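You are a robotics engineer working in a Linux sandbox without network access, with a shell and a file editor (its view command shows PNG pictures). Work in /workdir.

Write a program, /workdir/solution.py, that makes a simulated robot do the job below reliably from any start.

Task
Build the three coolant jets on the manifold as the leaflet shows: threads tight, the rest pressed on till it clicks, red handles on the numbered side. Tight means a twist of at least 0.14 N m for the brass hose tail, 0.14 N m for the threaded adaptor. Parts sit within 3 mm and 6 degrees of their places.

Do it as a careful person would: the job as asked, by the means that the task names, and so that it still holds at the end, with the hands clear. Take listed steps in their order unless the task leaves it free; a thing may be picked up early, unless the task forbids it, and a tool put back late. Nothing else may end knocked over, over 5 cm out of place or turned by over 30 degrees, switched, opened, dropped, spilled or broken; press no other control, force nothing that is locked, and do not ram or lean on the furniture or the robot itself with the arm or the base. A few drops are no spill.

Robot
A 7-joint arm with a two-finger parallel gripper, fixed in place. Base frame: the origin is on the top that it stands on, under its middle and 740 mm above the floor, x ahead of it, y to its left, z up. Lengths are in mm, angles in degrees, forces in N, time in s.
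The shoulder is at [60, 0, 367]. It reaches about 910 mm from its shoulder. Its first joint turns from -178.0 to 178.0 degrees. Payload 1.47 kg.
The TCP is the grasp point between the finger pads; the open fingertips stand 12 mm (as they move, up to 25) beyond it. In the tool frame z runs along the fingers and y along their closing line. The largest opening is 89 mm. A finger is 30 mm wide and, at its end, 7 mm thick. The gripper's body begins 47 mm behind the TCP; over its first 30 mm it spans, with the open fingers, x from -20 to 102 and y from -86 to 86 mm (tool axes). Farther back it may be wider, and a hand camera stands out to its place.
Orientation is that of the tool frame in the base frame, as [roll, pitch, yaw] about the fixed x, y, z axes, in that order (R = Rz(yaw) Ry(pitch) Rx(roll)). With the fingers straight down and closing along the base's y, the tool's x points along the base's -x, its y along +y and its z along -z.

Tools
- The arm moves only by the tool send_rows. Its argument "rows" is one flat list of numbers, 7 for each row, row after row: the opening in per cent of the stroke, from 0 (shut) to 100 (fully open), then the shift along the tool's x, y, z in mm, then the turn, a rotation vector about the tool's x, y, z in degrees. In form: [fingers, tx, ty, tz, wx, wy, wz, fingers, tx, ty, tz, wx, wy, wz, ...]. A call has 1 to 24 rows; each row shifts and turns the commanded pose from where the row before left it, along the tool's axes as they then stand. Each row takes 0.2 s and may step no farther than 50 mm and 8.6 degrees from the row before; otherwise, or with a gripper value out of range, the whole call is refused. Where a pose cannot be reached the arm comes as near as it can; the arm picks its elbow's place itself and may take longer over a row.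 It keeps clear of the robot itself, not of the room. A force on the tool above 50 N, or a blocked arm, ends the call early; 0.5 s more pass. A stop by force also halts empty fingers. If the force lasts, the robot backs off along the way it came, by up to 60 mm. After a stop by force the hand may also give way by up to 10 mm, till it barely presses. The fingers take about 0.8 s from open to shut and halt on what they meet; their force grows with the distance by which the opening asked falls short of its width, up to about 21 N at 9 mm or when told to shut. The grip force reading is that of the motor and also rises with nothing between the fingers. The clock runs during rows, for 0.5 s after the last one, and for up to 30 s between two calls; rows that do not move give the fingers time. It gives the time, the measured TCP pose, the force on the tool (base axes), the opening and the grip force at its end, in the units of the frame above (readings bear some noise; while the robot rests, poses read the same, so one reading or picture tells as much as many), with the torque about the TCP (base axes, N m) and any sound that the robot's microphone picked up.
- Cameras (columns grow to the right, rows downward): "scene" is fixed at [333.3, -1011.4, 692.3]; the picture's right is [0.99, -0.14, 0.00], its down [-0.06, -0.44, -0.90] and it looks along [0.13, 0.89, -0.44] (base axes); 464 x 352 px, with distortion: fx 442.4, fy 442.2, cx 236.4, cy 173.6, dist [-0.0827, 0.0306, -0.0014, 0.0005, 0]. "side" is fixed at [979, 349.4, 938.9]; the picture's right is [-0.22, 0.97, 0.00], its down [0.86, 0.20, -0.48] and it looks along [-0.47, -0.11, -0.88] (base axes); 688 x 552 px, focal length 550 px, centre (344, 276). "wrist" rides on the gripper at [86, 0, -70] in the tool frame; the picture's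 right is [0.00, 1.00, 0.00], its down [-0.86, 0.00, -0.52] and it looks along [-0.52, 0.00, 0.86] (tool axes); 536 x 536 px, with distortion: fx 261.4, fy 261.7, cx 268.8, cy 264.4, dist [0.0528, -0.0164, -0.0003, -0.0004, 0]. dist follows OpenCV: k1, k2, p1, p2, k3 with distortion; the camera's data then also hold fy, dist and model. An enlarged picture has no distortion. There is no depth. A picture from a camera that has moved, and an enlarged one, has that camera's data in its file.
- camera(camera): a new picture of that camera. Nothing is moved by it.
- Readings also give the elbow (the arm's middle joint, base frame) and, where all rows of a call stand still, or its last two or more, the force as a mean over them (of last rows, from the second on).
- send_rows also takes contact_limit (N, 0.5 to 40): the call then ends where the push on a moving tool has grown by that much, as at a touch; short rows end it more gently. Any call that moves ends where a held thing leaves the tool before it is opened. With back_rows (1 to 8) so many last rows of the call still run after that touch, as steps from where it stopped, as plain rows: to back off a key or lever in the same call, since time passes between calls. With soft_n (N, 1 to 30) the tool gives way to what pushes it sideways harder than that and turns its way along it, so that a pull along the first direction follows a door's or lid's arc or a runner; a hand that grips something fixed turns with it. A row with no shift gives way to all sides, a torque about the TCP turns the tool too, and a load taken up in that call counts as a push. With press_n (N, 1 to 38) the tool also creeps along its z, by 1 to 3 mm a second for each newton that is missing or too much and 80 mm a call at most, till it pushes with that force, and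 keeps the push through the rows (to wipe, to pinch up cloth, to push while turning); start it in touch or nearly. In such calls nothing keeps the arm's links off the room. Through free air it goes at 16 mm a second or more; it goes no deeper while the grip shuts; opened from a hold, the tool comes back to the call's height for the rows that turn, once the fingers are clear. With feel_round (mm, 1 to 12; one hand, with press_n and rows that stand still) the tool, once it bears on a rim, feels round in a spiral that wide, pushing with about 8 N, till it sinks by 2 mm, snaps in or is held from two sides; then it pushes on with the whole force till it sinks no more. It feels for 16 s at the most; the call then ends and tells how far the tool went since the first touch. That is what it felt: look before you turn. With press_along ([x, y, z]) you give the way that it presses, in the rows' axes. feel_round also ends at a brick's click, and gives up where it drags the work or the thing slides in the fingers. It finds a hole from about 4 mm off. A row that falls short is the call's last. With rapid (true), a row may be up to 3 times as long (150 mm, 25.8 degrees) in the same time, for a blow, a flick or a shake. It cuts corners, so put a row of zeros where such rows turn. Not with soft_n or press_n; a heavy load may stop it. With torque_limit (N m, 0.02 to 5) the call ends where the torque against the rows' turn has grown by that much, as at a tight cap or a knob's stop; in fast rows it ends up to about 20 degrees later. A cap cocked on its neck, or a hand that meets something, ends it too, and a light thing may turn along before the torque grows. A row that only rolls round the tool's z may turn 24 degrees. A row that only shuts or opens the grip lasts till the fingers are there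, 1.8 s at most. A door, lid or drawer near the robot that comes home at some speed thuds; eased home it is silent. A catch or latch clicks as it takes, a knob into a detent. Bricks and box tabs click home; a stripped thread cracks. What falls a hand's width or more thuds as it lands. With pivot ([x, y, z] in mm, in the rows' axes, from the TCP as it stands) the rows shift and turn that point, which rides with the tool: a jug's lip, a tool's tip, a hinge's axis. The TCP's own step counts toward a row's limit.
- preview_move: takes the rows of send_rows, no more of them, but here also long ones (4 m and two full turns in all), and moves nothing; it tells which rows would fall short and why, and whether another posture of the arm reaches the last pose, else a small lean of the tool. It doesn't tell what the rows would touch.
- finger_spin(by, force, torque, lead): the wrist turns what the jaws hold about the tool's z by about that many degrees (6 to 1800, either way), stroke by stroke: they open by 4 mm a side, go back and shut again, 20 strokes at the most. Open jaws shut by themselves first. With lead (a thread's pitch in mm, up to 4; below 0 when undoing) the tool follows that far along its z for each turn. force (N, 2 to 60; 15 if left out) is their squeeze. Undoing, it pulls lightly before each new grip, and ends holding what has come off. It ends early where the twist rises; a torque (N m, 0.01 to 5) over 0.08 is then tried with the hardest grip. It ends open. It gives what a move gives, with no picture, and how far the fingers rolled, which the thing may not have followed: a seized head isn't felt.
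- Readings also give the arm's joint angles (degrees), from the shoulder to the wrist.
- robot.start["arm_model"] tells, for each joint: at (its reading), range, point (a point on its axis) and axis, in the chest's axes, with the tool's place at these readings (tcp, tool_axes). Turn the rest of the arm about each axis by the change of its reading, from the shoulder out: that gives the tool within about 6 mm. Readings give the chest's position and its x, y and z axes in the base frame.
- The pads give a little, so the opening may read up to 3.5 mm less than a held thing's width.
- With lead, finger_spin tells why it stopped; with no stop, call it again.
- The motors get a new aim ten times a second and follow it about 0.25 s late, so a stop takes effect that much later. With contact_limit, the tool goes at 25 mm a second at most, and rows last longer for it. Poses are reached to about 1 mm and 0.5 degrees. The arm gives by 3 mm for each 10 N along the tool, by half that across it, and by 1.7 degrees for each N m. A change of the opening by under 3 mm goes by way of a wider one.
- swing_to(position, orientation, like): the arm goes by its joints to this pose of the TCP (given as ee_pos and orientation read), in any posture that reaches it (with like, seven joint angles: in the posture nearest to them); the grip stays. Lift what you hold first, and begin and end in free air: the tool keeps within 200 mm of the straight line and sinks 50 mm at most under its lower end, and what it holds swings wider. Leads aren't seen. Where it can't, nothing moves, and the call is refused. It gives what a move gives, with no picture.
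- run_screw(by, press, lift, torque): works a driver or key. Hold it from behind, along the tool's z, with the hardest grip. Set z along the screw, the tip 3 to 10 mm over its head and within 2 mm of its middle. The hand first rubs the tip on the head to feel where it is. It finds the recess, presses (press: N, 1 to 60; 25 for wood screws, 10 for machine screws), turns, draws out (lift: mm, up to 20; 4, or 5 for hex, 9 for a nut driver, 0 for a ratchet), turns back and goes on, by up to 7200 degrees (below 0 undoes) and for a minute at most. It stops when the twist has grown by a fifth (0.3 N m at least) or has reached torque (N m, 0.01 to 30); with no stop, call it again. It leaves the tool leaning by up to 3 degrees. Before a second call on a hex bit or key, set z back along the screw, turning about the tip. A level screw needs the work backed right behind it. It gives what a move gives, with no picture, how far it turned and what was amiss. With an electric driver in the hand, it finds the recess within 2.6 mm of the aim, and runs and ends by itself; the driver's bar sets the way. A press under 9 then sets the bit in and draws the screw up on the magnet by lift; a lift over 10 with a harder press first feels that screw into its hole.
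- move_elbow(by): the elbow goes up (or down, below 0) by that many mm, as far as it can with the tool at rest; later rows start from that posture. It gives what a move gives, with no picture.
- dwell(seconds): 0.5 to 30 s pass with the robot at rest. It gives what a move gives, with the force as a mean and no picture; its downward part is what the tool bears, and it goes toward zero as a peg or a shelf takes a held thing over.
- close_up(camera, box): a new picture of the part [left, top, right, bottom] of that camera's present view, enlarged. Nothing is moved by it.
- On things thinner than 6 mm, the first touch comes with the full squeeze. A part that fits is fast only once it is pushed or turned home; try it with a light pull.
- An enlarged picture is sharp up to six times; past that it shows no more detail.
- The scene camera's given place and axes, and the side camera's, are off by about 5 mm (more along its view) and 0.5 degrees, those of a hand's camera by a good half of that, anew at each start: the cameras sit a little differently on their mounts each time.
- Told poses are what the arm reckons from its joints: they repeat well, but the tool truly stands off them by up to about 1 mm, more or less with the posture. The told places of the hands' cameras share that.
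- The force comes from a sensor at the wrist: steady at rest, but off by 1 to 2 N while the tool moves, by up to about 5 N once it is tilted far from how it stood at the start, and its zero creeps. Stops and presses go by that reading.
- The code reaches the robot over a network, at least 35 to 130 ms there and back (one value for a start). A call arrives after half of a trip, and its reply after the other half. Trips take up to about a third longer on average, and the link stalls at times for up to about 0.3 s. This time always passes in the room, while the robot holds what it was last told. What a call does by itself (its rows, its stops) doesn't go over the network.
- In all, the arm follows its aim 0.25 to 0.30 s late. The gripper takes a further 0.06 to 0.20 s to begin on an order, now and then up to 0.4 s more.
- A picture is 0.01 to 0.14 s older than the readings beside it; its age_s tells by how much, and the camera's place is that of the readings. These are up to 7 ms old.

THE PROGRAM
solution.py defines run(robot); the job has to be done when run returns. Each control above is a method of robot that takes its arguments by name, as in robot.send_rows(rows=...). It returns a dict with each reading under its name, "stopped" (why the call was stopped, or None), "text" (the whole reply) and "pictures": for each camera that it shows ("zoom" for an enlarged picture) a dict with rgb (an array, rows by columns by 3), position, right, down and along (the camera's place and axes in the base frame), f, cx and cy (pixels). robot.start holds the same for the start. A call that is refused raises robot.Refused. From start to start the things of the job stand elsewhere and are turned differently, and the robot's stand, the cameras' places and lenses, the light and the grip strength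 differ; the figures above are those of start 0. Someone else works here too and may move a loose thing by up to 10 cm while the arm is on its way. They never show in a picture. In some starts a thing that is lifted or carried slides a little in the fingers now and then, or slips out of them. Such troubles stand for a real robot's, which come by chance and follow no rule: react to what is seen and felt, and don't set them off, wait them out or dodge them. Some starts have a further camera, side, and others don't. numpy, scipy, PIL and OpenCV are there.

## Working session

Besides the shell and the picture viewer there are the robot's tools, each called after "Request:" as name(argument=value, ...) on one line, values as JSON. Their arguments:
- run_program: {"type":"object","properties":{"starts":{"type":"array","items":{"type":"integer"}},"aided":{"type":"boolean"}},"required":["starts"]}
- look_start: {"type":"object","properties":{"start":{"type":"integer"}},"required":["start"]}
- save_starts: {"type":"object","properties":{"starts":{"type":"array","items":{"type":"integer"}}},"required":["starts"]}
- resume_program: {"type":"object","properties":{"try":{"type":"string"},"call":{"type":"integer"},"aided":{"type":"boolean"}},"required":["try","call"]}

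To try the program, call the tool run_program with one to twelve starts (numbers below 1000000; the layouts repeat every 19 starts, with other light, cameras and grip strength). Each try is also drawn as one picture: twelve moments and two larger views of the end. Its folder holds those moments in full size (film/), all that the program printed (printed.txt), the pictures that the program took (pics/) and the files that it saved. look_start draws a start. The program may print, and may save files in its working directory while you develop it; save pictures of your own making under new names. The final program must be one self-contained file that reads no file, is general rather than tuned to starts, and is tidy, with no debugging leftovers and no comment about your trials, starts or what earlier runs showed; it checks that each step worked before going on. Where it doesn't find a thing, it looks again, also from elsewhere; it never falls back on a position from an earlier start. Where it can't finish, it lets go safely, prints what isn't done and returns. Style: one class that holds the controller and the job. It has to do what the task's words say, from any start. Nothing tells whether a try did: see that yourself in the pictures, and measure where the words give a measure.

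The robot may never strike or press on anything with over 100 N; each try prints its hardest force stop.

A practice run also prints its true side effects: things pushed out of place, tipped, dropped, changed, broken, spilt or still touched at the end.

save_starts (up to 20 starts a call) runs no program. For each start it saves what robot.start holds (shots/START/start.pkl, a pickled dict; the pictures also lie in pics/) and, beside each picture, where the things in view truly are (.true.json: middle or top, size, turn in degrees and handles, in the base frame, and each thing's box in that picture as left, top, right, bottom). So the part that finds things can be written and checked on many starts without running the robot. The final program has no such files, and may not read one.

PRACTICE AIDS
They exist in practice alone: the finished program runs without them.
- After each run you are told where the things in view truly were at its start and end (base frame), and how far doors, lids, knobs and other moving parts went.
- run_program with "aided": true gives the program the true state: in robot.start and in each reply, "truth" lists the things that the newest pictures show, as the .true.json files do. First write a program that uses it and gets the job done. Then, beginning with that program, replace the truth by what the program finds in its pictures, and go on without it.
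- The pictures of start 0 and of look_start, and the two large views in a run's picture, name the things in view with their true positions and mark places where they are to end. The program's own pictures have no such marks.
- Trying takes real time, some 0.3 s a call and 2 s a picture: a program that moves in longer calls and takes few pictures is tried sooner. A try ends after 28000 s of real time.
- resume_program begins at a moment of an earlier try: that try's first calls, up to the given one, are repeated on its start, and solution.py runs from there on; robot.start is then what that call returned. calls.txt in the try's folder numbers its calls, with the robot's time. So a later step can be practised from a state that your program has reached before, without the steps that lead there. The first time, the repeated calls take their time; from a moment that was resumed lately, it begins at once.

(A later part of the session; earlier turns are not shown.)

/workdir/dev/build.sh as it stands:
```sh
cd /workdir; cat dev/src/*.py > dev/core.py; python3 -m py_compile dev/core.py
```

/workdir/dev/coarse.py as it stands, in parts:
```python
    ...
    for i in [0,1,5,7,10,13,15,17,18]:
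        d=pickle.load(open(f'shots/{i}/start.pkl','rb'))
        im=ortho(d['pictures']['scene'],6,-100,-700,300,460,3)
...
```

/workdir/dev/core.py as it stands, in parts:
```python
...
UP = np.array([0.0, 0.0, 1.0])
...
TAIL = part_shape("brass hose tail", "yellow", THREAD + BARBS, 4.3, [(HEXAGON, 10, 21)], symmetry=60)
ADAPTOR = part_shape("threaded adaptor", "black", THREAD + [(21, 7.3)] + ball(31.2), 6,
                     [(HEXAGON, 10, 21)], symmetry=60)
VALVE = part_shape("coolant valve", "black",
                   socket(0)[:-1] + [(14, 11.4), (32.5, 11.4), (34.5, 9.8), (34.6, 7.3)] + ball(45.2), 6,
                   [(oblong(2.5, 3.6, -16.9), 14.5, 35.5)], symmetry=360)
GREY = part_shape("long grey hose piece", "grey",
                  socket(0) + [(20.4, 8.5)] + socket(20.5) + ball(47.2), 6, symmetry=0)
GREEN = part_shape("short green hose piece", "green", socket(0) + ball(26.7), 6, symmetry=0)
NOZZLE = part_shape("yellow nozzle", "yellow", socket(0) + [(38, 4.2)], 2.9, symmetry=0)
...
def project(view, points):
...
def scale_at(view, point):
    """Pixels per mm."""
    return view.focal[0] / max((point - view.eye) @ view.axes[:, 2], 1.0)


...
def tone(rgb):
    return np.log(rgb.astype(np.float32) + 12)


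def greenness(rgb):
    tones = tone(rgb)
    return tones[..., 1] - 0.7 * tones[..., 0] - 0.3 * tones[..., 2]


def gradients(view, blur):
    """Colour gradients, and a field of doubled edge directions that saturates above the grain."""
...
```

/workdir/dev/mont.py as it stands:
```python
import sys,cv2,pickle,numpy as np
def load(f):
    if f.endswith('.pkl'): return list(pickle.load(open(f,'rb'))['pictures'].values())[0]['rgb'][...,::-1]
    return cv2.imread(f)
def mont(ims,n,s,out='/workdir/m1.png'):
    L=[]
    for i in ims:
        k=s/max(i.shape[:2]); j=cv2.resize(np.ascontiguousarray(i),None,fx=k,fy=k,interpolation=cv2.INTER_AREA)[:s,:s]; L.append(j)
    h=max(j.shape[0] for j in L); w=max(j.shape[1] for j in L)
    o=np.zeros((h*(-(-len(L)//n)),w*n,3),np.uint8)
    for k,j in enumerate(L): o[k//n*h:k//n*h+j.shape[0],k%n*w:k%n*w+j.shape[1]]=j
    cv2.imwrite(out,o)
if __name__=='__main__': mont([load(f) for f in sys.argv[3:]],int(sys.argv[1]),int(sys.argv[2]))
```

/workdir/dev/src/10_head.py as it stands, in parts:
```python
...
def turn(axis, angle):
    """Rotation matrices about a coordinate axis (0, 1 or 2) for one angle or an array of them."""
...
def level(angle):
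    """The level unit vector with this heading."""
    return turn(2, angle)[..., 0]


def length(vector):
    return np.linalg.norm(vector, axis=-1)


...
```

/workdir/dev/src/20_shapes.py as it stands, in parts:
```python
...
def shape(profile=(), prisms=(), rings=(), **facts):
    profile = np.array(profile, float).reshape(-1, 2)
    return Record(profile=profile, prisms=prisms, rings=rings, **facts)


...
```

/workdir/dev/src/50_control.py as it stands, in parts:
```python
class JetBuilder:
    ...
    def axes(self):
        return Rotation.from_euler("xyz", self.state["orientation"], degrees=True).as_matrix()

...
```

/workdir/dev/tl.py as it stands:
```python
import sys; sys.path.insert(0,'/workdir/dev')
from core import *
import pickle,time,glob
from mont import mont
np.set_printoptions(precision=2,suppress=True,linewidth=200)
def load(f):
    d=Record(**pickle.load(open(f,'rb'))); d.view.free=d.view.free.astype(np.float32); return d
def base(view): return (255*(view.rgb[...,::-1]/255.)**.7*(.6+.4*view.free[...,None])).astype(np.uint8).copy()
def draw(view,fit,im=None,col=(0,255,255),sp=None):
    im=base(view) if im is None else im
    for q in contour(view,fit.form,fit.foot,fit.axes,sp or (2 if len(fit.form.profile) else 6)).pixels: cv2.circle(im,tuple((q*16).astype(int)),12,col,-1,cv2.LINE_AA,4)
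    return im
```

```bash
cd /workdir; for s in 20 21 23 26 27 30 31 32 34 36; do echo "== $s"; cut -c1-230 runs/011_start$s/log.txt; done
```

```text
== 20
man [456.02 174.26   0.  ] 43.8 [-2.82  1.97  2.71 -0.28  0.11  1.38] strip (array([  0.48, -98.8 ,   0.  ]), np.float64(0.0), 0.92) leaflet (array([ 48.54, 188.05,   0.  ]), np.float64(2.6), 0.7)
-340 -70 True [332.6   16.3  282.6   60.85  27.8 ] [-27. -27.  42. 145.  -4.  74. 130.] [-10.9, 76.2, 646.1]
-340 130 True [254.3 106.  280.9 208.5 -27.8] [ 14. -22.  14. 145.   4.  84.  -4.] [-5.1, -3.0, 657.9]
0 0 True [393.6  148.7  311.6  203.62  12.7 ] [ 13. -29.  11. 150.   8.  46.  -6.] [-38.0, -12.0, 648.1]
340 130 True [559.9  458.4  312.3  222.33  13.1 ] [ 27.  34.  22.  78. -15.  57.   8.] [233.0, 109.7, 582.2]
340 -70 True [689.   328.8  311.7  207.84  12.7 ] [ 18.  42.  16.  65. -12.  62.   5.] [277.2, 84.1, 553.1]
elbow [ 18.  42.  16.  65. -12.  62.   5.] [ 18.  42.  16.  65. -12.  62.   5.] [277.2, 84.1, 553.1] [688.8  328.9  311.7  207.84  12.8 ]
time 59.44707226753235
== 21
man [ 445.22 -198.63    0.  ] -0.63 [-0.46  0.04 -0.09 -0.16  0.04  0.52] strip (array([  0.21, -98.95,   0.  ]), np.float64(0.1), 0.86) leaflet (array([ -7.94, 197.32,   0.  ]), np.float64(-12.4), 0.72)
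-340 -70 True [ 170.8  -254.3   312.2     9.55   13.4 ] [-82. -37.  22. 150.   0.  69. 106.] [61.0, 138.8, 630.0]
-340 130 True [ 197.6  -188.4   280.4   125.55  -27.7 ] [-56. -19.   2. 143.   1.  84.  -0.] [36.0, 40.1, 661.0]
0 0 True [ 386.1  -166.5   312.2   152.87   12.8 ] [-40. -30.  13. 150.  10.  46.  -7.] [-8.1, 74.0, 647.0]
340 130 True [719.2 -64.9 312.  174.2  12.9] [-26.  31.  26.  84. -17.  56.  10.] [244.2, -61.9, 592.9]
340 -70 True [ 721.5  -247.2   313.1   159.45   13.2 ] [-32.  40.  19.  68. -14.  61.   7.] [262.0, -107.0, 558.0]
elbow [-32.  40.  19.  68. -14.  61.   7.] [-32.  40.  19.  68. -14.  61.   7.] [262.0, -107.0, 558.0] [ 721.4  -247.1   312.8   159.45   13.2 ]
time 50.494455337524414
== 23
man [ 395.54 -148.92    0.  ] 0.01 [-0.72  0.25  1.6  -0.16 -0.14 -0.01] strip (array([  0.31, -98.72,   0.  ]), np.float64(-0.0), 0.96) leaflet (array([ 56.81, 209.03,   0.  ]), np.float64(5.7), 0.76)
-340 -70 True [ 200.3 -222.8  284.4   -1.2   27.9] [-82. -27.  37. 146.  -6.  75. 133.] [77.2, 98.1, 647.9]
-340 130 True [  22.3 -168.7  280.8   76.8  -27.8] [-90. -33. -12. 153.  -4.  88.   6.] [48.8, 117.9, 640.0]
0 0 True [ 331.9  -172.2   310.5   201.28   13.  ] [-38. -34.  -1. 153.  13.  56. -67.] [-36.9, 73.1, 639.0]
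340 130 True [668.9  -16.   311.1  178.44  12.6 ] [-22.  20.  24.  99. -10.  50.   7.] [202.1, -36.1, 626.1]
340 -70 True [ 671.3 -196.7  313.6  162.1   13.1] [-32.  26.  18.  91. -10.  52.   6.] [213.2, -78.0, 609.9]
elbow [-32.  26.  18.  91. -10.  52.   6.] [-32.  26.  18.  91. -10.  52.   6.] [213.2, -78.0, 609.9] [ 671.2 -196.8  313.4  162.1   13.1]
time 61.63073921203613
== 26
man [250.84 396.29   0.  ] 89.63 [-5.38  2.51  5.43 -0.05 -0.02  0.32] strip (array([  0.28, -98.97,  -0.  ]), np.float64(0.0), 0.94) leaflet (array([ 73.49, 183.65,   0.  ]), np.float64(-9.0), 0.71)
-340 -70 True [304.   121.3  312.1  101.96  13.  ] [ 16. -37.  18. 151.  -2.  69. 108.] [-77.0, -20.8, 630.8]
-340 130 True [228.2  164.9  279.8  223.99 -28.  ] [ 44. -18.   0. 142.   0.  84.   0.] [29.0, -29.1, 662.1]
0 0 True [219.6  335.7  312.7  244.44  12.9 ] [ 55. -28.   9. 149.   7.  46.  -5.] [-0.1, -70.0, 649.9]
340 130 True [116.2  670.4  311.8  265.11  13.1 ] [ 70.  33.  20.  80. -14.  56.   8.] [110.0, 194.0, 587.0]
340 -70 True [299.   672.6  311.7  250.27  13.1 ] [ 61.  42.  15.  64. -12.  62.   6.] [160.8, 212.0, 549.9]
elbow [ 61.  42.  15.  64. -12.  62.   6.] [ 61.  42.  15.  64. -12.  62.   6.] [160.8, 212.0, 549.9] [298.6  672.7  311.8  250.25  13.1 ]
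time 50.174213886260986
== 27
man [456.65 173.21   0.  ] 44.68 [0.47 1.54 0.37 0.01 0.15 0.31] strip (array([  0.23, -98.87,   0.  ]), np.float64(-0.0), 0.92) leaflet (array([ 13.88, 196.  ,  -0.  ]), np.float64(5.3), 0.77)
-340 -70 True [335.1   11.9  285.4   60.45  28.2 ] [-28. -26.  43. 144.  -4.  74. 130.] [-7.9, 77.1, 646.2]
-340 130 True [266.1  85.2 279.6 202.5 -27.7] [ 11. -22.  11. 145.   3.  84.  -3.] [-1.1, -2.0, 658.3]
0 0 True [395.5  145.8  311.8  203.76  12.6 ] [ 13. -29.  10. 150.   7.  46.  -6.] [-37.0, -12.9, 648.0]
340 130 True [557.4  458.5  313.8  222.82  13.1 ] [ 27.  33.  21.  79. -14.  57.   7.] [231.1, 109.9, 585.0]
340 -70 True [688.7 329.2 313.3 207.8  13.1] [ 18.  41.  15.  66. -11.  61.   5.] [274.1, 85.0, 555.0]
elbow [ 18.  41.  15.  66. -11.  61.   5.] [ 18.  41.  15.  66. -11.  61.   5.] [274.1, 85.0, 555.0] [688.7 329.1 313.2 207.8  13.1]
time 45.90429878234863
== 30
man [446.02 -99.64   0.  ] -1.35 [ 1.64  5.38  1.79 -0.06 -0.21  1.28] strip (array([  0.36, -98.55,   0.  ]), np.float64(-0.0), 0.94) leaflet (array([-28.76, 200.37,   0.  ]), np.float64(-10.6), 0.67)
-340 -70 True [ 245.4  -123.8   283.2    15.45   27.8 ] [-60. -36.  39. 150.   2.  79. 133.] [20.0, 136.8, 628.0]
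-340 130 True [262.2  20.1 279.9 173.  -27.9] [-18. -27.  18. 148.   9.  86.   0.] [-20.0, 42.1, 651.0]
0 0 True [381.4  -82.   312.4  165.48  12.6 ] [-24. -37.   9. 156.   7.  49.  -6.] [-62.0, 62.1, 631.1]
340 130 True [721.4  20.7 314.1 181.9  13.5] [-14.  30.  20.  85. -13.  54.   7.] [246.9, -28.0, 597.0]
340 -70 True [ 718.3 -160.8  312.7  166.2   13. ] [-24.  33.  14.  79.  -9.  56.   5.] [249.8, -69.1, 585.1]
elbow [-24.  33.  14.  79.  -9.  56.   5.] [-24.  33.  14.  79.  -9.  56.   5.] [250.1, -69.1, 586.0] [ 718.3 -160.6  312.7  166.3   13. ]
time 58.53391432762146
== 31
man [348.23 208.83   0.  ] 44.79 [-1.32  0.23  3.95 -0.12  0.11  0.38] strip (array([  0.34, -98.95,  -0.  ]), np.float64(0.0), 0.91) leaflet (array([-23.35, 179.05,   0.  ]), np.float64(-14.5), 0.76)
-340 -70 True [250.2   33.4  283.7   49.99  28.2 ] [-12. -39.  34. 153.   3.  83. 140.] [-79.1, 59.0, 622.8]
-340 130 True [138.4  150.7  281.5  215.75 -28.1 ] [ 35. -36.  16. 154.  14.  89.   6.] [-56.9, -64.1, 632.9]
0 0 True [337.3  140.4  311.5  260.93  12.9 ] [ 34. -38. -13. 154.   4.  56. -60.] [-51.1, -87.8, 629.0]
340 130 True [453.9  486.5  312.7  230.82  13.  ] [46. 21.  6. 95. -3. 50.  2.] [163.9, 116.0, 621.0]
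340 -70 True [582.2  359.   310.9  214.72  13.1 ] [35. 23. -0. 93.  0. 50. -0.] [193.9, 92.0, 617.0]
elbow [35. 23. -0. 93.  0. 50. -0.] [35. 23. -0. 94.  0. 50. -0.] [193.9, 92.0, 617.0] [582.   359.   310.7  214.72  13.1 ]
time 61.86350393295288
== 32
man [ 200.97 -354.61    0.  ] 89.24 [-2.45 -0.37  2.16  0.19  0.05  0.76] strip (array([ -0.47, -98.66,   0.  ]), np.float64(0.0), 0.92) leaflet (array([-18.48, 206.98,  -0.  ]), np.float64(-0.3), 0.76)
-340 -70 True [ 248.   -629.9   311.    106.76   12.7 ] [-44.  34. -39.  85.  25.  57. -14.] [176.8, -160.1, 589.1]
-340 130 True [  64.8  -625.1   312.2    90.37   13.1 ] [-53.  28. -45.  95.  25.  54. -16.] [132.9, -158.1, 609.0]
0 0 True [ 227.1  -292.7   312.9    66.75   13.1 ] [-29. -33. -22. 149. -28.  60.  79.] [-53.9, 39.9, 639.1]
340 130 True [ 192.9  -112.8   280.6   139.61  -28.  ] [ -3. -38. -34. 152. -13.  90.  18.] [-90.1, -19.9, 623.0]
   #30 send_rows [334.4, 128.5, 284.5] [-0.1, 0.4, -0.5] ['the wrist leant on something, up to 54 N', 'hardest press of base, trunk or arm so far: 35 N', 'stops so far: 1, the hardest at 50 N', 'stopped in row 18: the force on the
340 -70 True [363.  -22.2 306.7 175.8 -15. ] [ 22. -20. -24. 137.  -7.  77.   7.] [14.9, -41.2, 658.0]
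elbow [ 22. -20. -24. 137.  -7.  77.   7.] [ 22. -20. -24. 137.  -7.  77.   7.] [14.9, -41.2, 658.0] [362.9 -22.2 306.7 175.8 -15. ]
time 55.75154733657837
== 34
man [ 445.35 -100.95    0.  ] -0.06 [-0.92  1.64  1.18 -0.03  0.12 -0.26] strip (array([  0.49, -98.87,   0.  ]), np.float64(0.0), 0.94) leaflet (array([-58.77, 209.  ,   0.  ]), np.float64(-9.4), 0.87)
-340 -70 True [ 245.6  -132.8   285.3    14.95   28.4 ] [-61. -34.  38. 150.   0.  79. 133.] [25.2, 129.0, 633.0]
-340 130 True [256.2   -3.3  280.7  168.15 -28.  ] [-20. -28.  14. 149.   8.  86.  -0.] [-23.0, 44.0, 649.1]
0 0 True [378.6  -85.1  312.6  165.15  13.1 ] [-23. -38.   8. 156.   7.  49.  -6.] [-66.0, 61.1, 630.1]
340 130 True [717.8   26.   310.6  182.46  12.6 ] [-12.  29.  18.  85. -11.  54.   6.] [247.1, -21.9, 597.9]
340 -70 True [ 719.1  -156.6   312.6   166.85   13.1 ] [-24.  33.  14.  79.  -9.  56.   5.] [250.0, -69.0, 586.1]
elbow [-24.  33.  14.  79.  -9.  56.   5.] [-24.  33.  14.  79.  -9.  56.   5.] [250.0, -69.0, 586.1] [ 719.1  -156.5   312.7   166.85   13.1 ]
time 47.73170351982117
== 36
man [445.55  -1.01   0.  ] -0.2 [-1.53  1.83 -4.6  -0.23 -0.22  0.02] strip (array([  0.54, -98.73,   0.  ]), np.float64(0.1), 0.95) leaflet (array([ 26.23, 202.77,   0.  ]), np.float64(-13.3), 0.68)
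-340 -70 True [ 188.7  -200.1   280.4   123.15  -28.3 ] [-31. -20. -24. 142.  -6.  84.   7.] [4.1, 9.1, 659.0]
-340 130 True [243.9   83.   284.7  340.55  27.8 ] [  38.  -35.  -26.  152.    2.   82. -143.] [-28.1, -97.1, 634.0]
0 0 True [378.    -2.3  311.9  179.82  13.  ] [-10. -41.   9. 158.   8.  50.  -7.] [-91.0, 33.9, 621.9]
340 130 True [719.   115.8  312.   190.03  12.8 ] [ -2.  31.  17.  82. -11.  56.   6.] [256.2, 6.9, 590.9]
340 -70 True [718.1  -65.9  312.   174.47  12.8 ] [-14.  29.  11.  84.  -6.  54.   3.] [244.1, -36.0, 598.1]
elbow [-14.  29.  11.  84.  -6.  54.   3.] [-14.  29.  11.  84.  -6.  54.   3.] [244.1, -36.0, 598.1] [718.   -65.9  312.1  174.44  12.8 ]
time 57.284443378448486
```

```bash
cd /workdir; grep -n '#30' runs/011_start32/log.txt; cat runs/011_start32/printed.txt | cut -c1-400 | head; tail -15 runs/011_start32/calls.txt | cut -c1-250; ls runs/011_start32 runs/011_start32/film
```

```text
6:   #30 send_rows [334.4, 128.5, 284.5] [-0.1, 0.4, -0.5] ['the wrist leant on something, up to 54 N', 'hardest press of base, trunk or arm so far: 35 N', 'stops so far: 1, the hardest at 50 N', 'stopped in row 18: the force on the tool passed its limit at 50 N (the readings are from after the stop); the ']
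20 33.5 s preview_move
21 35.5 s send_rows
22 35.6 s close_up
23 35.8 s preview_move
24 38.6 s send_rows
25 38.6 s close_up
26 38.7 s preview_move
27 43.5 s send_rows
28 43.5 s close_up
29 44.4 s preview_move
30 48.5 s send_rows
31 48.5 s preview_move
32 52.3 s send_rows
33 52.4 s close_up
34 53.3 s move_elbow
runs/011_start32:
calls.txt
film
film.png
fix.pkl
log.txt
pics
printed.txt
solution.py
v001.pkl
v002.pkl
v003.pkl
v004.pkl
v005.pkl
v006.pkl
v007.pkl
v008.pkl
v009.pkl

runs/011_start32/film:
00_0s.png
01_8s.png
02_14s.png
03_14s.png
04_20s.png
05_27s.png
06_33s.png
07_39s.png
08_44s.png
09_44s.png
10_52s.png
11_53s.png
```

View /workdir/runs/011_start32/film.png

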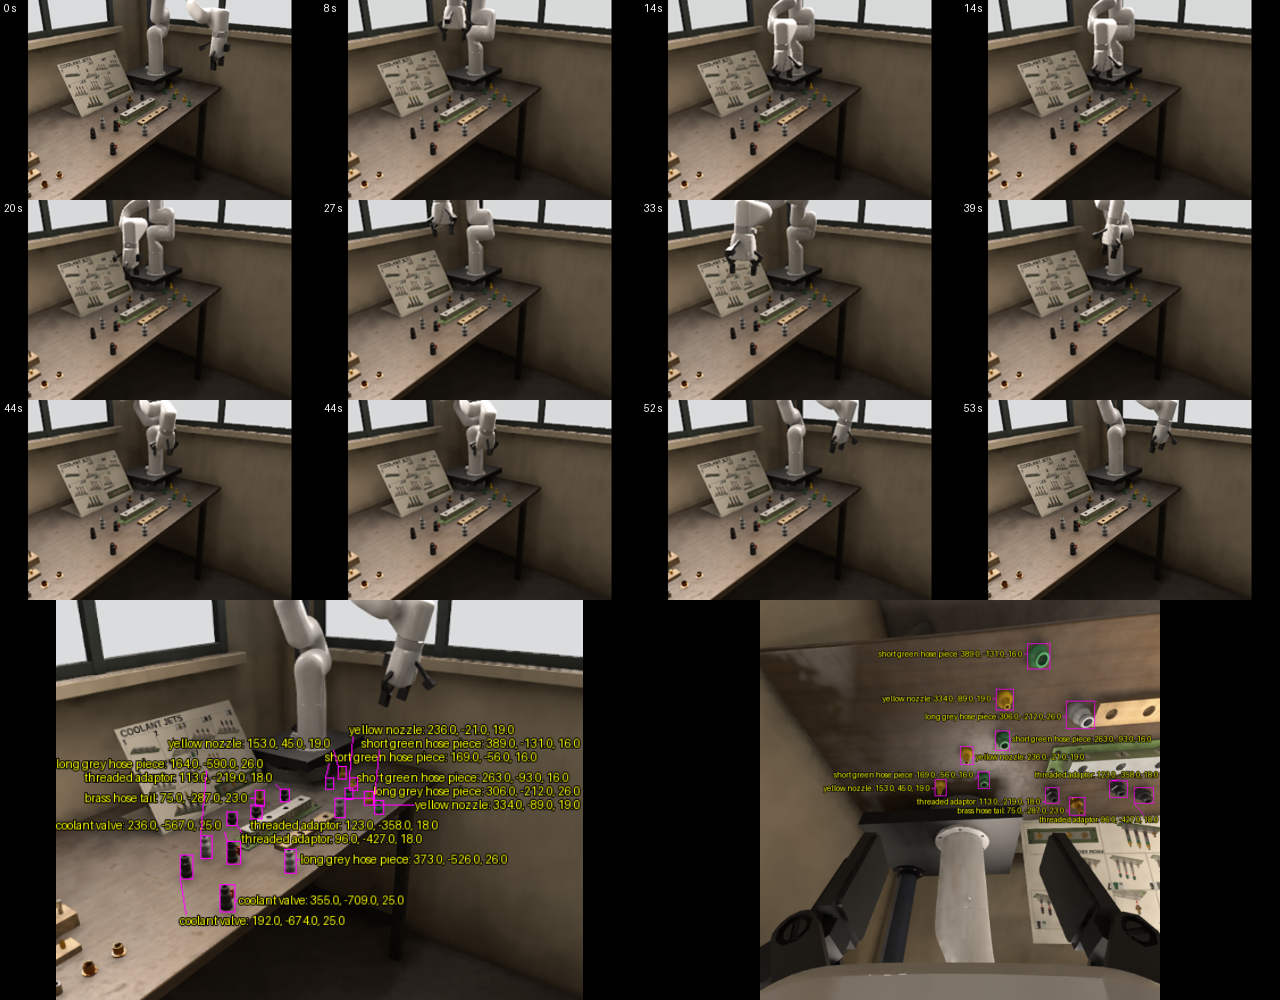

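```bash
cd /workdir; cat > /tmp/a.py <<'E'
from tl import *
import json,collections
d=load('runs/011_start20/v005.pkl'); print(d.view.rgb.shape, d.truth[0], len(d.truth))
# extents in manifold frame
for n in range(19):
    T={}
    for f in glob.glob(f'shots/{n}/pics/*.true.json')+glob.glob(f'shots/{n}/*.true.json'):
        j=json.load(open(f)); j=j if isinstance(j,list) else j.get('things',j)
        for t in j: T[(t['name'],tuple(t.get('middle',t.get('top',[0]))))]=t
    print(n,len(T),end='; ')
print(collections.Counter(k[0] for k in T))
ims=[]
for s,k in ((20,5),(21,6),(23,7),(26,8),(27,9),(30,6),(31,5),(32,8),(34,7)):
    ims.append(base(load(f'runs/011_start{s}/v{k:03d}.pkl').view))
mont(ims,3,480)
E
cd dev && sed -i "s#'runs/#'/workdir/runs/#; s#f'shots/#f'/workdir/shots/#g; s#f'runs/#f'/workdir/runs/#" /tmp/a.py && PYTHONPATH=/workdir/dev python3 /tmp/a.py
```

```text
Traceback (most recent call last):
  File "/tmp/a.py", line 1, in <module>
    from tl import *
  File "/workdir/dev/tl.py", line 2, in <module>
    from core import *
  File "/workdir/dev/core.py", line 9, in <module>
    import cv2
ModuleNotFoundError: No module named 'cv2'
```

View /workdir/m1.png

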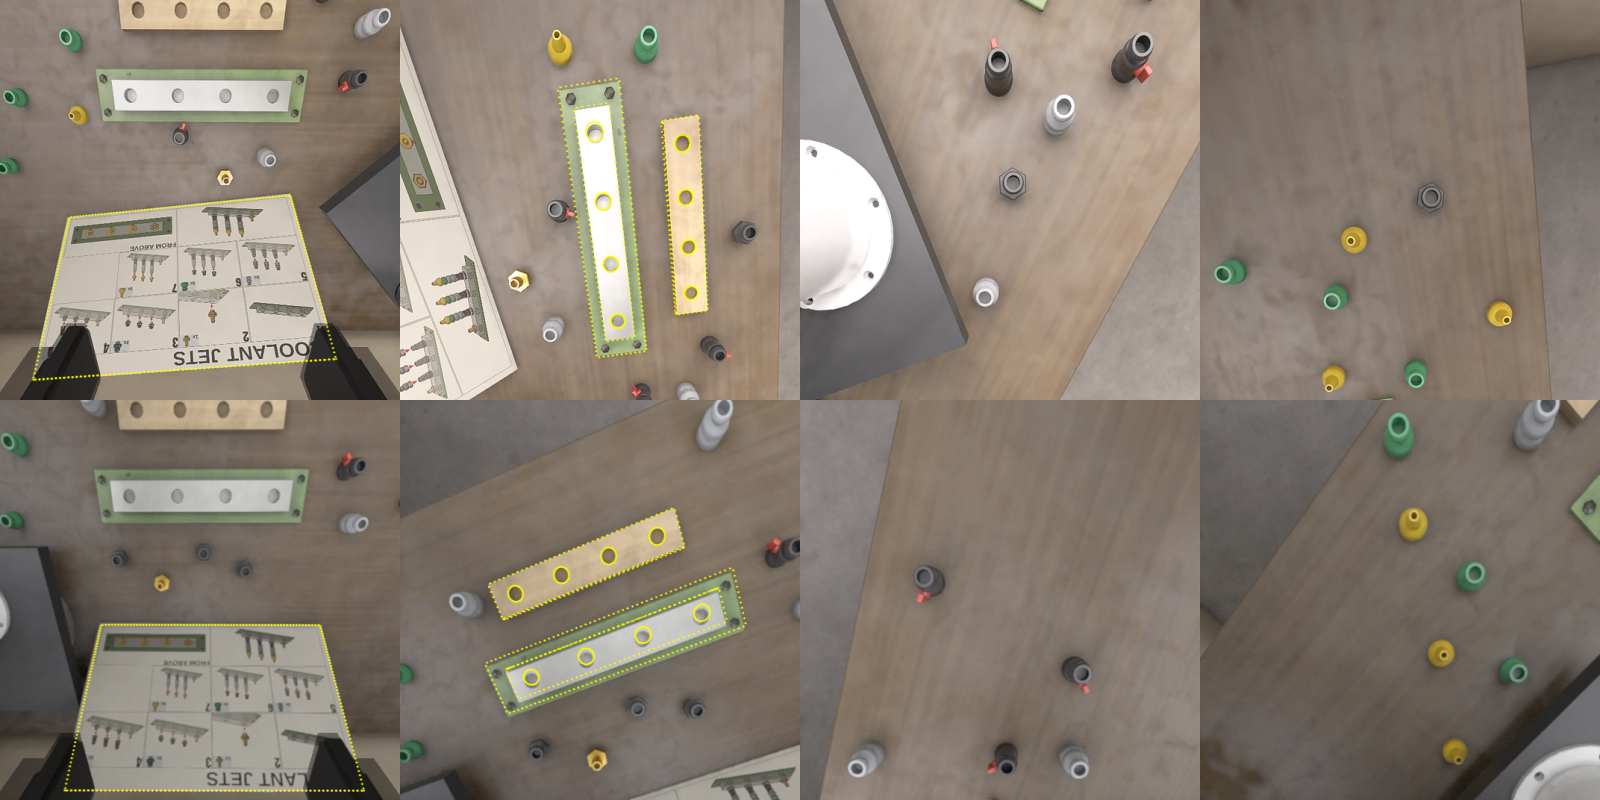

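```bash
cd /workdir/dev; echo $PYTHONPATH; nproc; free -g | head -2; cp /tmp/a.py t_a.py; python3 t_a.py
```

```text
2
               total        used        free      shared  buff/cache   available
Mem:               3           0           3           0           0           3
(536, 536, 3) {'name': 'brass hose tail', 'centre': [337.0, -35.0, 23.0], 'size': [25.0, 29.0, 46.0], 'yaw': 7.0, 'tilt': 0, 'foot_top_z': [0.0, 47.0]} 16
0 6; 1 6; 2 6; 3 6; 4 6; 5 6; 6 6; 7 6; 8 6; 9 6; 10 6; 11 6; 12 6; 13 6; 14 6; 15 6; 16 6; 17 6; 18 6; Counter({'brass hose tail': 1, 'threaded adaptor': 1, 'coolant valve': 1, 'long grey hose piece': 1, 'short green hose piece': 1, 'yellow nozzle': 1})
```

View /workdir/m1.png

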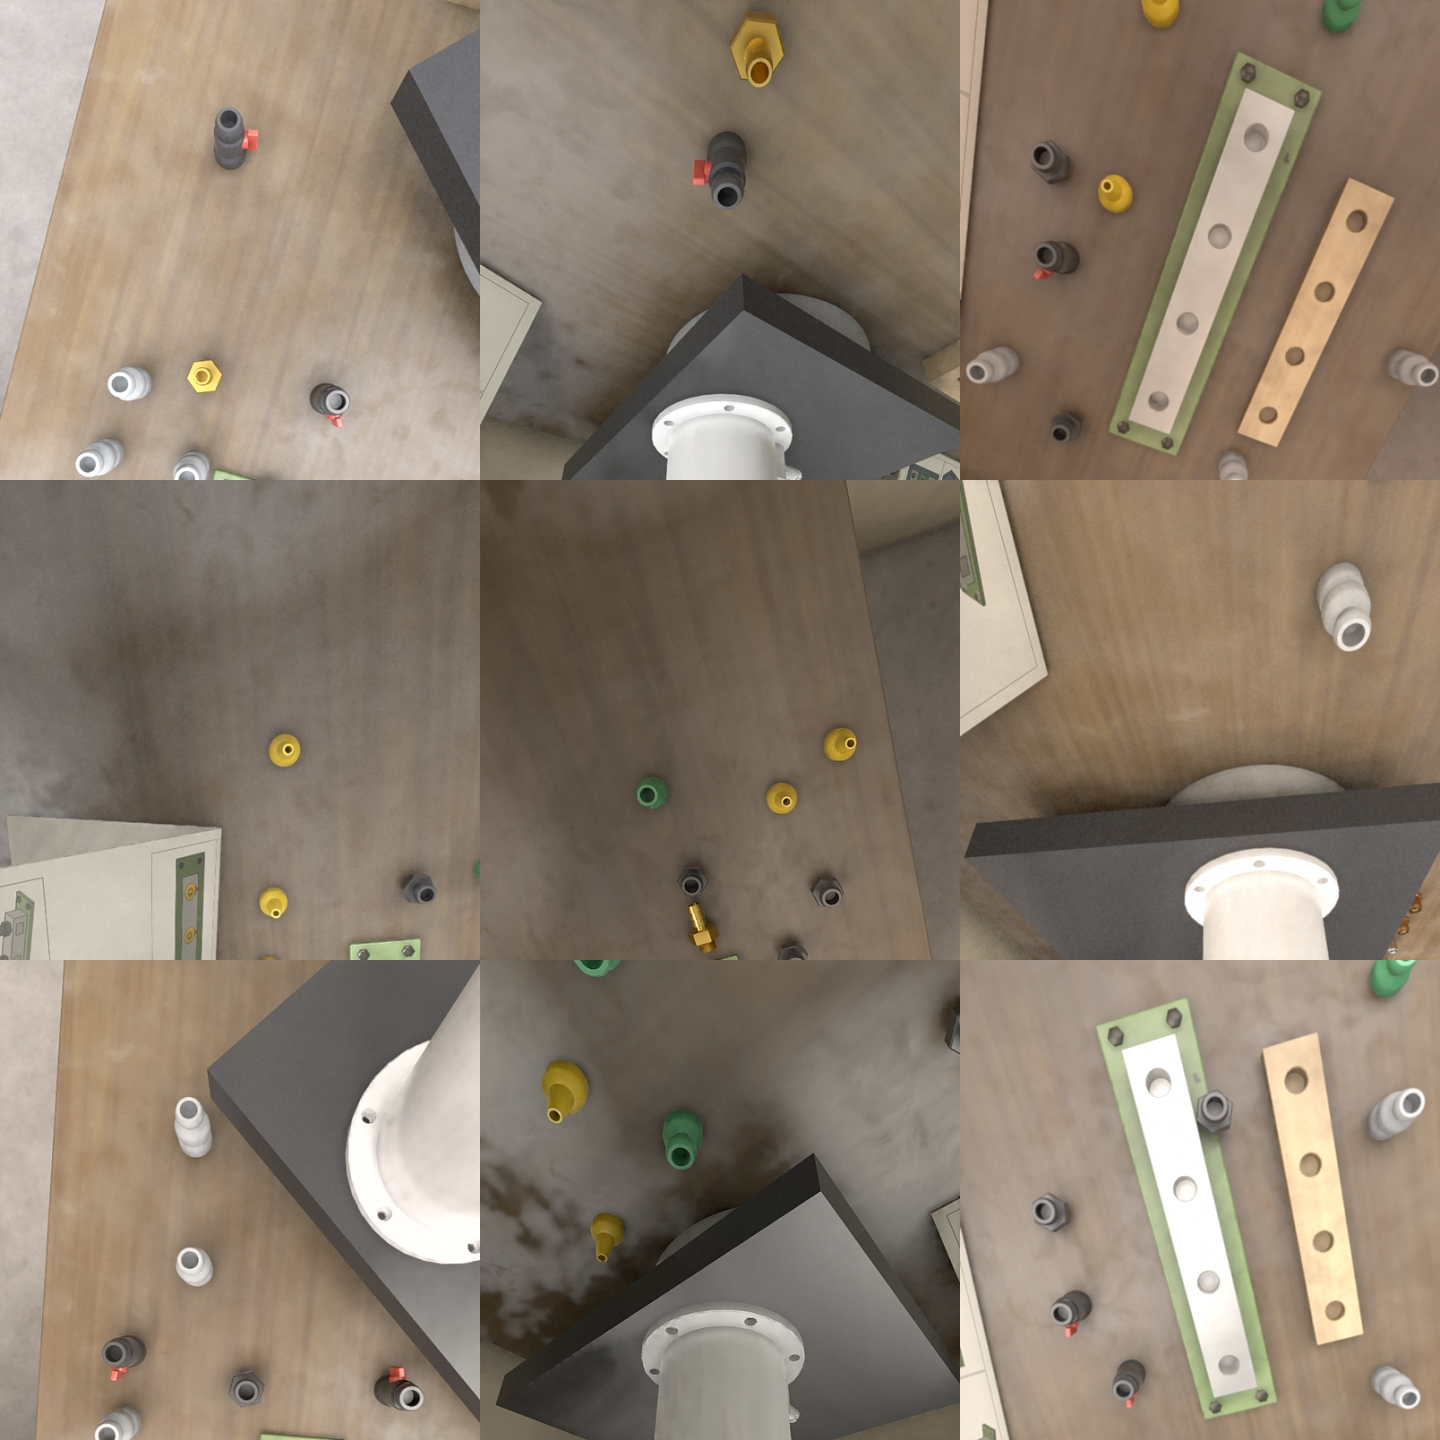

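```bash
cd /workdir
cat > dev/src/35_parts.py <<'E'

# Parts in pictures

def surface(form):
    """Points round a shape, in its own frame: one convex group for each stretch of it."""
    rims = [level(np.arange(0, 360, 22.5)) * radius + UP * z for z, radius in form.profile]
    groups = [np.vstack(pair) for pair in zip(rims, rims[1:])]
    return groups + [np.vstack([np.c_[corners, np.full(len(corners), z)] for z in ends])
                     for corners, *ends in form.prisms]


def middle_of(thing):
    return thing.foot + thing.axes[:, 2] * thing.form.height / 2


def standing(thing):
    return thing.axes[2, 2] > 0.95


def covered(view, groups):
    """The pixels that convex groups of points cover."""
    mask = np.zeros(view.rgb.shape[:2], np.uint8)
    for points in groups:
        points = points[(points - view.eye) @ view.axes[:, 2] > 15]
        if len(points) > 2:
            cv2.fillConvexPoly(mask, cv2.convexHull(project(view, points).round().astype(np.int32)), 1)
    return mask


def silhouette(view, thing):
    return covered(view, [points @ thing.axes.T + thing.foot for points in surface(thing.form)])


def widened(mask, pixels):
    size = 2 * max(1, int(round(abs(pixels)))) + 1
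    kernel = cv2.getStructuringElement(cv2.MORPH_ELLIPSE, (size, size))
    return (cv2.dilate if pixels > 0 else cv2.erode)(mask, kernel)


def redness(rgb):
    tones = tone(rgb)
    return tones[..., 0] - 1.5 * tones[..., 1] + 0.5 * tones[..., 2]


def shades(view, thing):
    """Yellowness, greenness and brightness of a thing in a view, against what is round it."""
    scale = scale_at(view, thing.foot)
    mask = silhouette(view, thing)
    body = view.rgb[widened(mask, -scale) * view.free > 0]
    around = view.rgb[(widened(mask, 12 * scale) - widened(mask, 3 * scale)) * view.free > 0]
    if len(body) < 20 or len(around) < 20:
        return None
    tones = tone(body)
    return (np.median(tones[:, :2].mean(1) - tones[:, 2]), np.median(greenness(body)),
            np.median(tones.mean(1)) - np.median(tone(around).mean(1)))


def busy_spots(view, scale, hidden):
    """Pixels round which edges run in all directions, as they do on a small part, the busiest first."""
    field = gradients(view, 0.6 * scale).field * (1 - hidden)[..., None]
    busy = (cv2.GaussianBlur(length(field), (0, 0), 6 * scale) - length(cv2.GaussianBlur(field, (0, 0), 6 * scale)))
    peaks = (busy == cv2.dilate(busy, np.ones((int(10 * scale) * 2 + 1,) * 2))) & (busy > 0.05)
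    return np.argwhere(peaks)[np.argsort(-busy[peaks])][:, ::-1].astype(float), np.sort(busy[peaks])[::-1]
E
sh dev/build.sh; cd dev; cat > t_b.py <<'E'
from tl import *
FORMS={f.name:f for f in (TAIL,ADAPTOR,VALVE,GREY,GREEN,NOZZLE)}
def true_things(truth):
    out=[]
    for t in truth:
        f=FORMS.get(t['name'])
        if f is None: continue
        ax=turn(2,t['yaw']); c=np.array(t['centre'],float)
        if t['tilt']>20: out.append(Record(form=f,foot=c,axes=None,c=c)); continue
        foot=np.r_[c[:2],t['foot_top_z'][0]]
        if f is VALVE: foot=foot+ax[:,1]*3.5
        out.append(Record(form=f,foot=foot,axes=ax,c=foot+UP*f.height/2))
    return out
if __name__=='__main__':
    S={}; B=[]
    for f in sorted(glob.glob('/workdir/runs/011_*/v00[1-9].pkl')):
        d=load(f); v=d.view
        if f[-5] in '1234': continue
        sp,b=busy_spots(v,scale_at(v,d.target),1-v.free)
        for t in true_things(d.truth):
            if t.axes is None: continue
            p=project(v,t.c)
            if p.min()<25 or p.max()>510: continue
            sh=shades(v,t)
            if sh: S.setdefault(t.form.name,[]).append(sh)
            k=length(sp-p).argmin(); B.append((b[k],length(sp[k]-p)/scale_at(v,t.c),len(sp),t.form.name,f[-20:]))
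    for k,a in S.items(): print(k,len(a),np.percentile(a,[0,5,50,95,100],axis=0).T.round(2).tolist())
    B.sort(); print(*[(round(float(a),3),round(float(b),1),*c) for a,b,*c in B[:6]],sep='\n'); print(np.percentile([b[1] for b in B],[50,90,99,100]),np.percentile([b[2] for b in B],[50,90,100]))
E
python3 t_b.py
```

```text
brass hose tail 10 [[0.85, 0.88, 1.02, 1.08, 1.09], [0.01, 0.02, 0.06, 0.11, 0.13], [-0.28, -0.27, -0.08, 0.39, 0.4]]
coolant valve 39 [[0.01, 0.03, 0.1, 0.22, 0.23], [-0.1, -0.1, -0.03, -0.01, 0.0], [-0.96, -0.87, -0.53, -0.34, -0.3]]
long grey hose piece 33 [[-0.04, -0.03, 0.04, 0.16, 0.17], [-0.06, -0.06, -0.01, 0.02, 0.02], [-0.08, 0.02, 0.33, 0.56, 0.6]]
threaded adaptor 37 [[0.0, 0.01, 0.06, 0.18, 0.2], [-0.09, -0.08, -0.02, 0.0, 0.01], [-0.83, -0.64, -0.46, -0.36, -0.28]]
short green hose piece 35 [[0.05, 0.08, 0.16, 0.29, 0.29], [0.31, 0.36, 0.52, 0.56, 0.58], [-0.65, -0.36, -0.13, 0.01, 0.07]]
yellow nozzle 36 [[1.23, 1.25, 1.37, 1.49, 1.53], [0.13, 0.16, 0.21, 0.24, 0.24], [-0.57, -0.3, 0.1, 0.27, 0.48]]
(0.179, 9.8, 128, 'coolant valve', '011_start30/v006.pkl')
(0.19, 12.1, 128, 'long grey hose piece', '011_start30/v006.pkl')
(0.354, 9.6, 122, 'coolant valve', '011_start27/v006.pkl')
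(0.367, 14.3, 114, 'long grey hose piece', '011_start34/v006.pkl')
(0.393, 7.4, 103, 'coolant valve', '011_start23/v006.pkl')
(0.476, 11.3, 103, 'long grey hose piece', '011_start23/v006.pkl')
[ 7.02 11.21 14.17 14.34] [121. 135. 152.]
```

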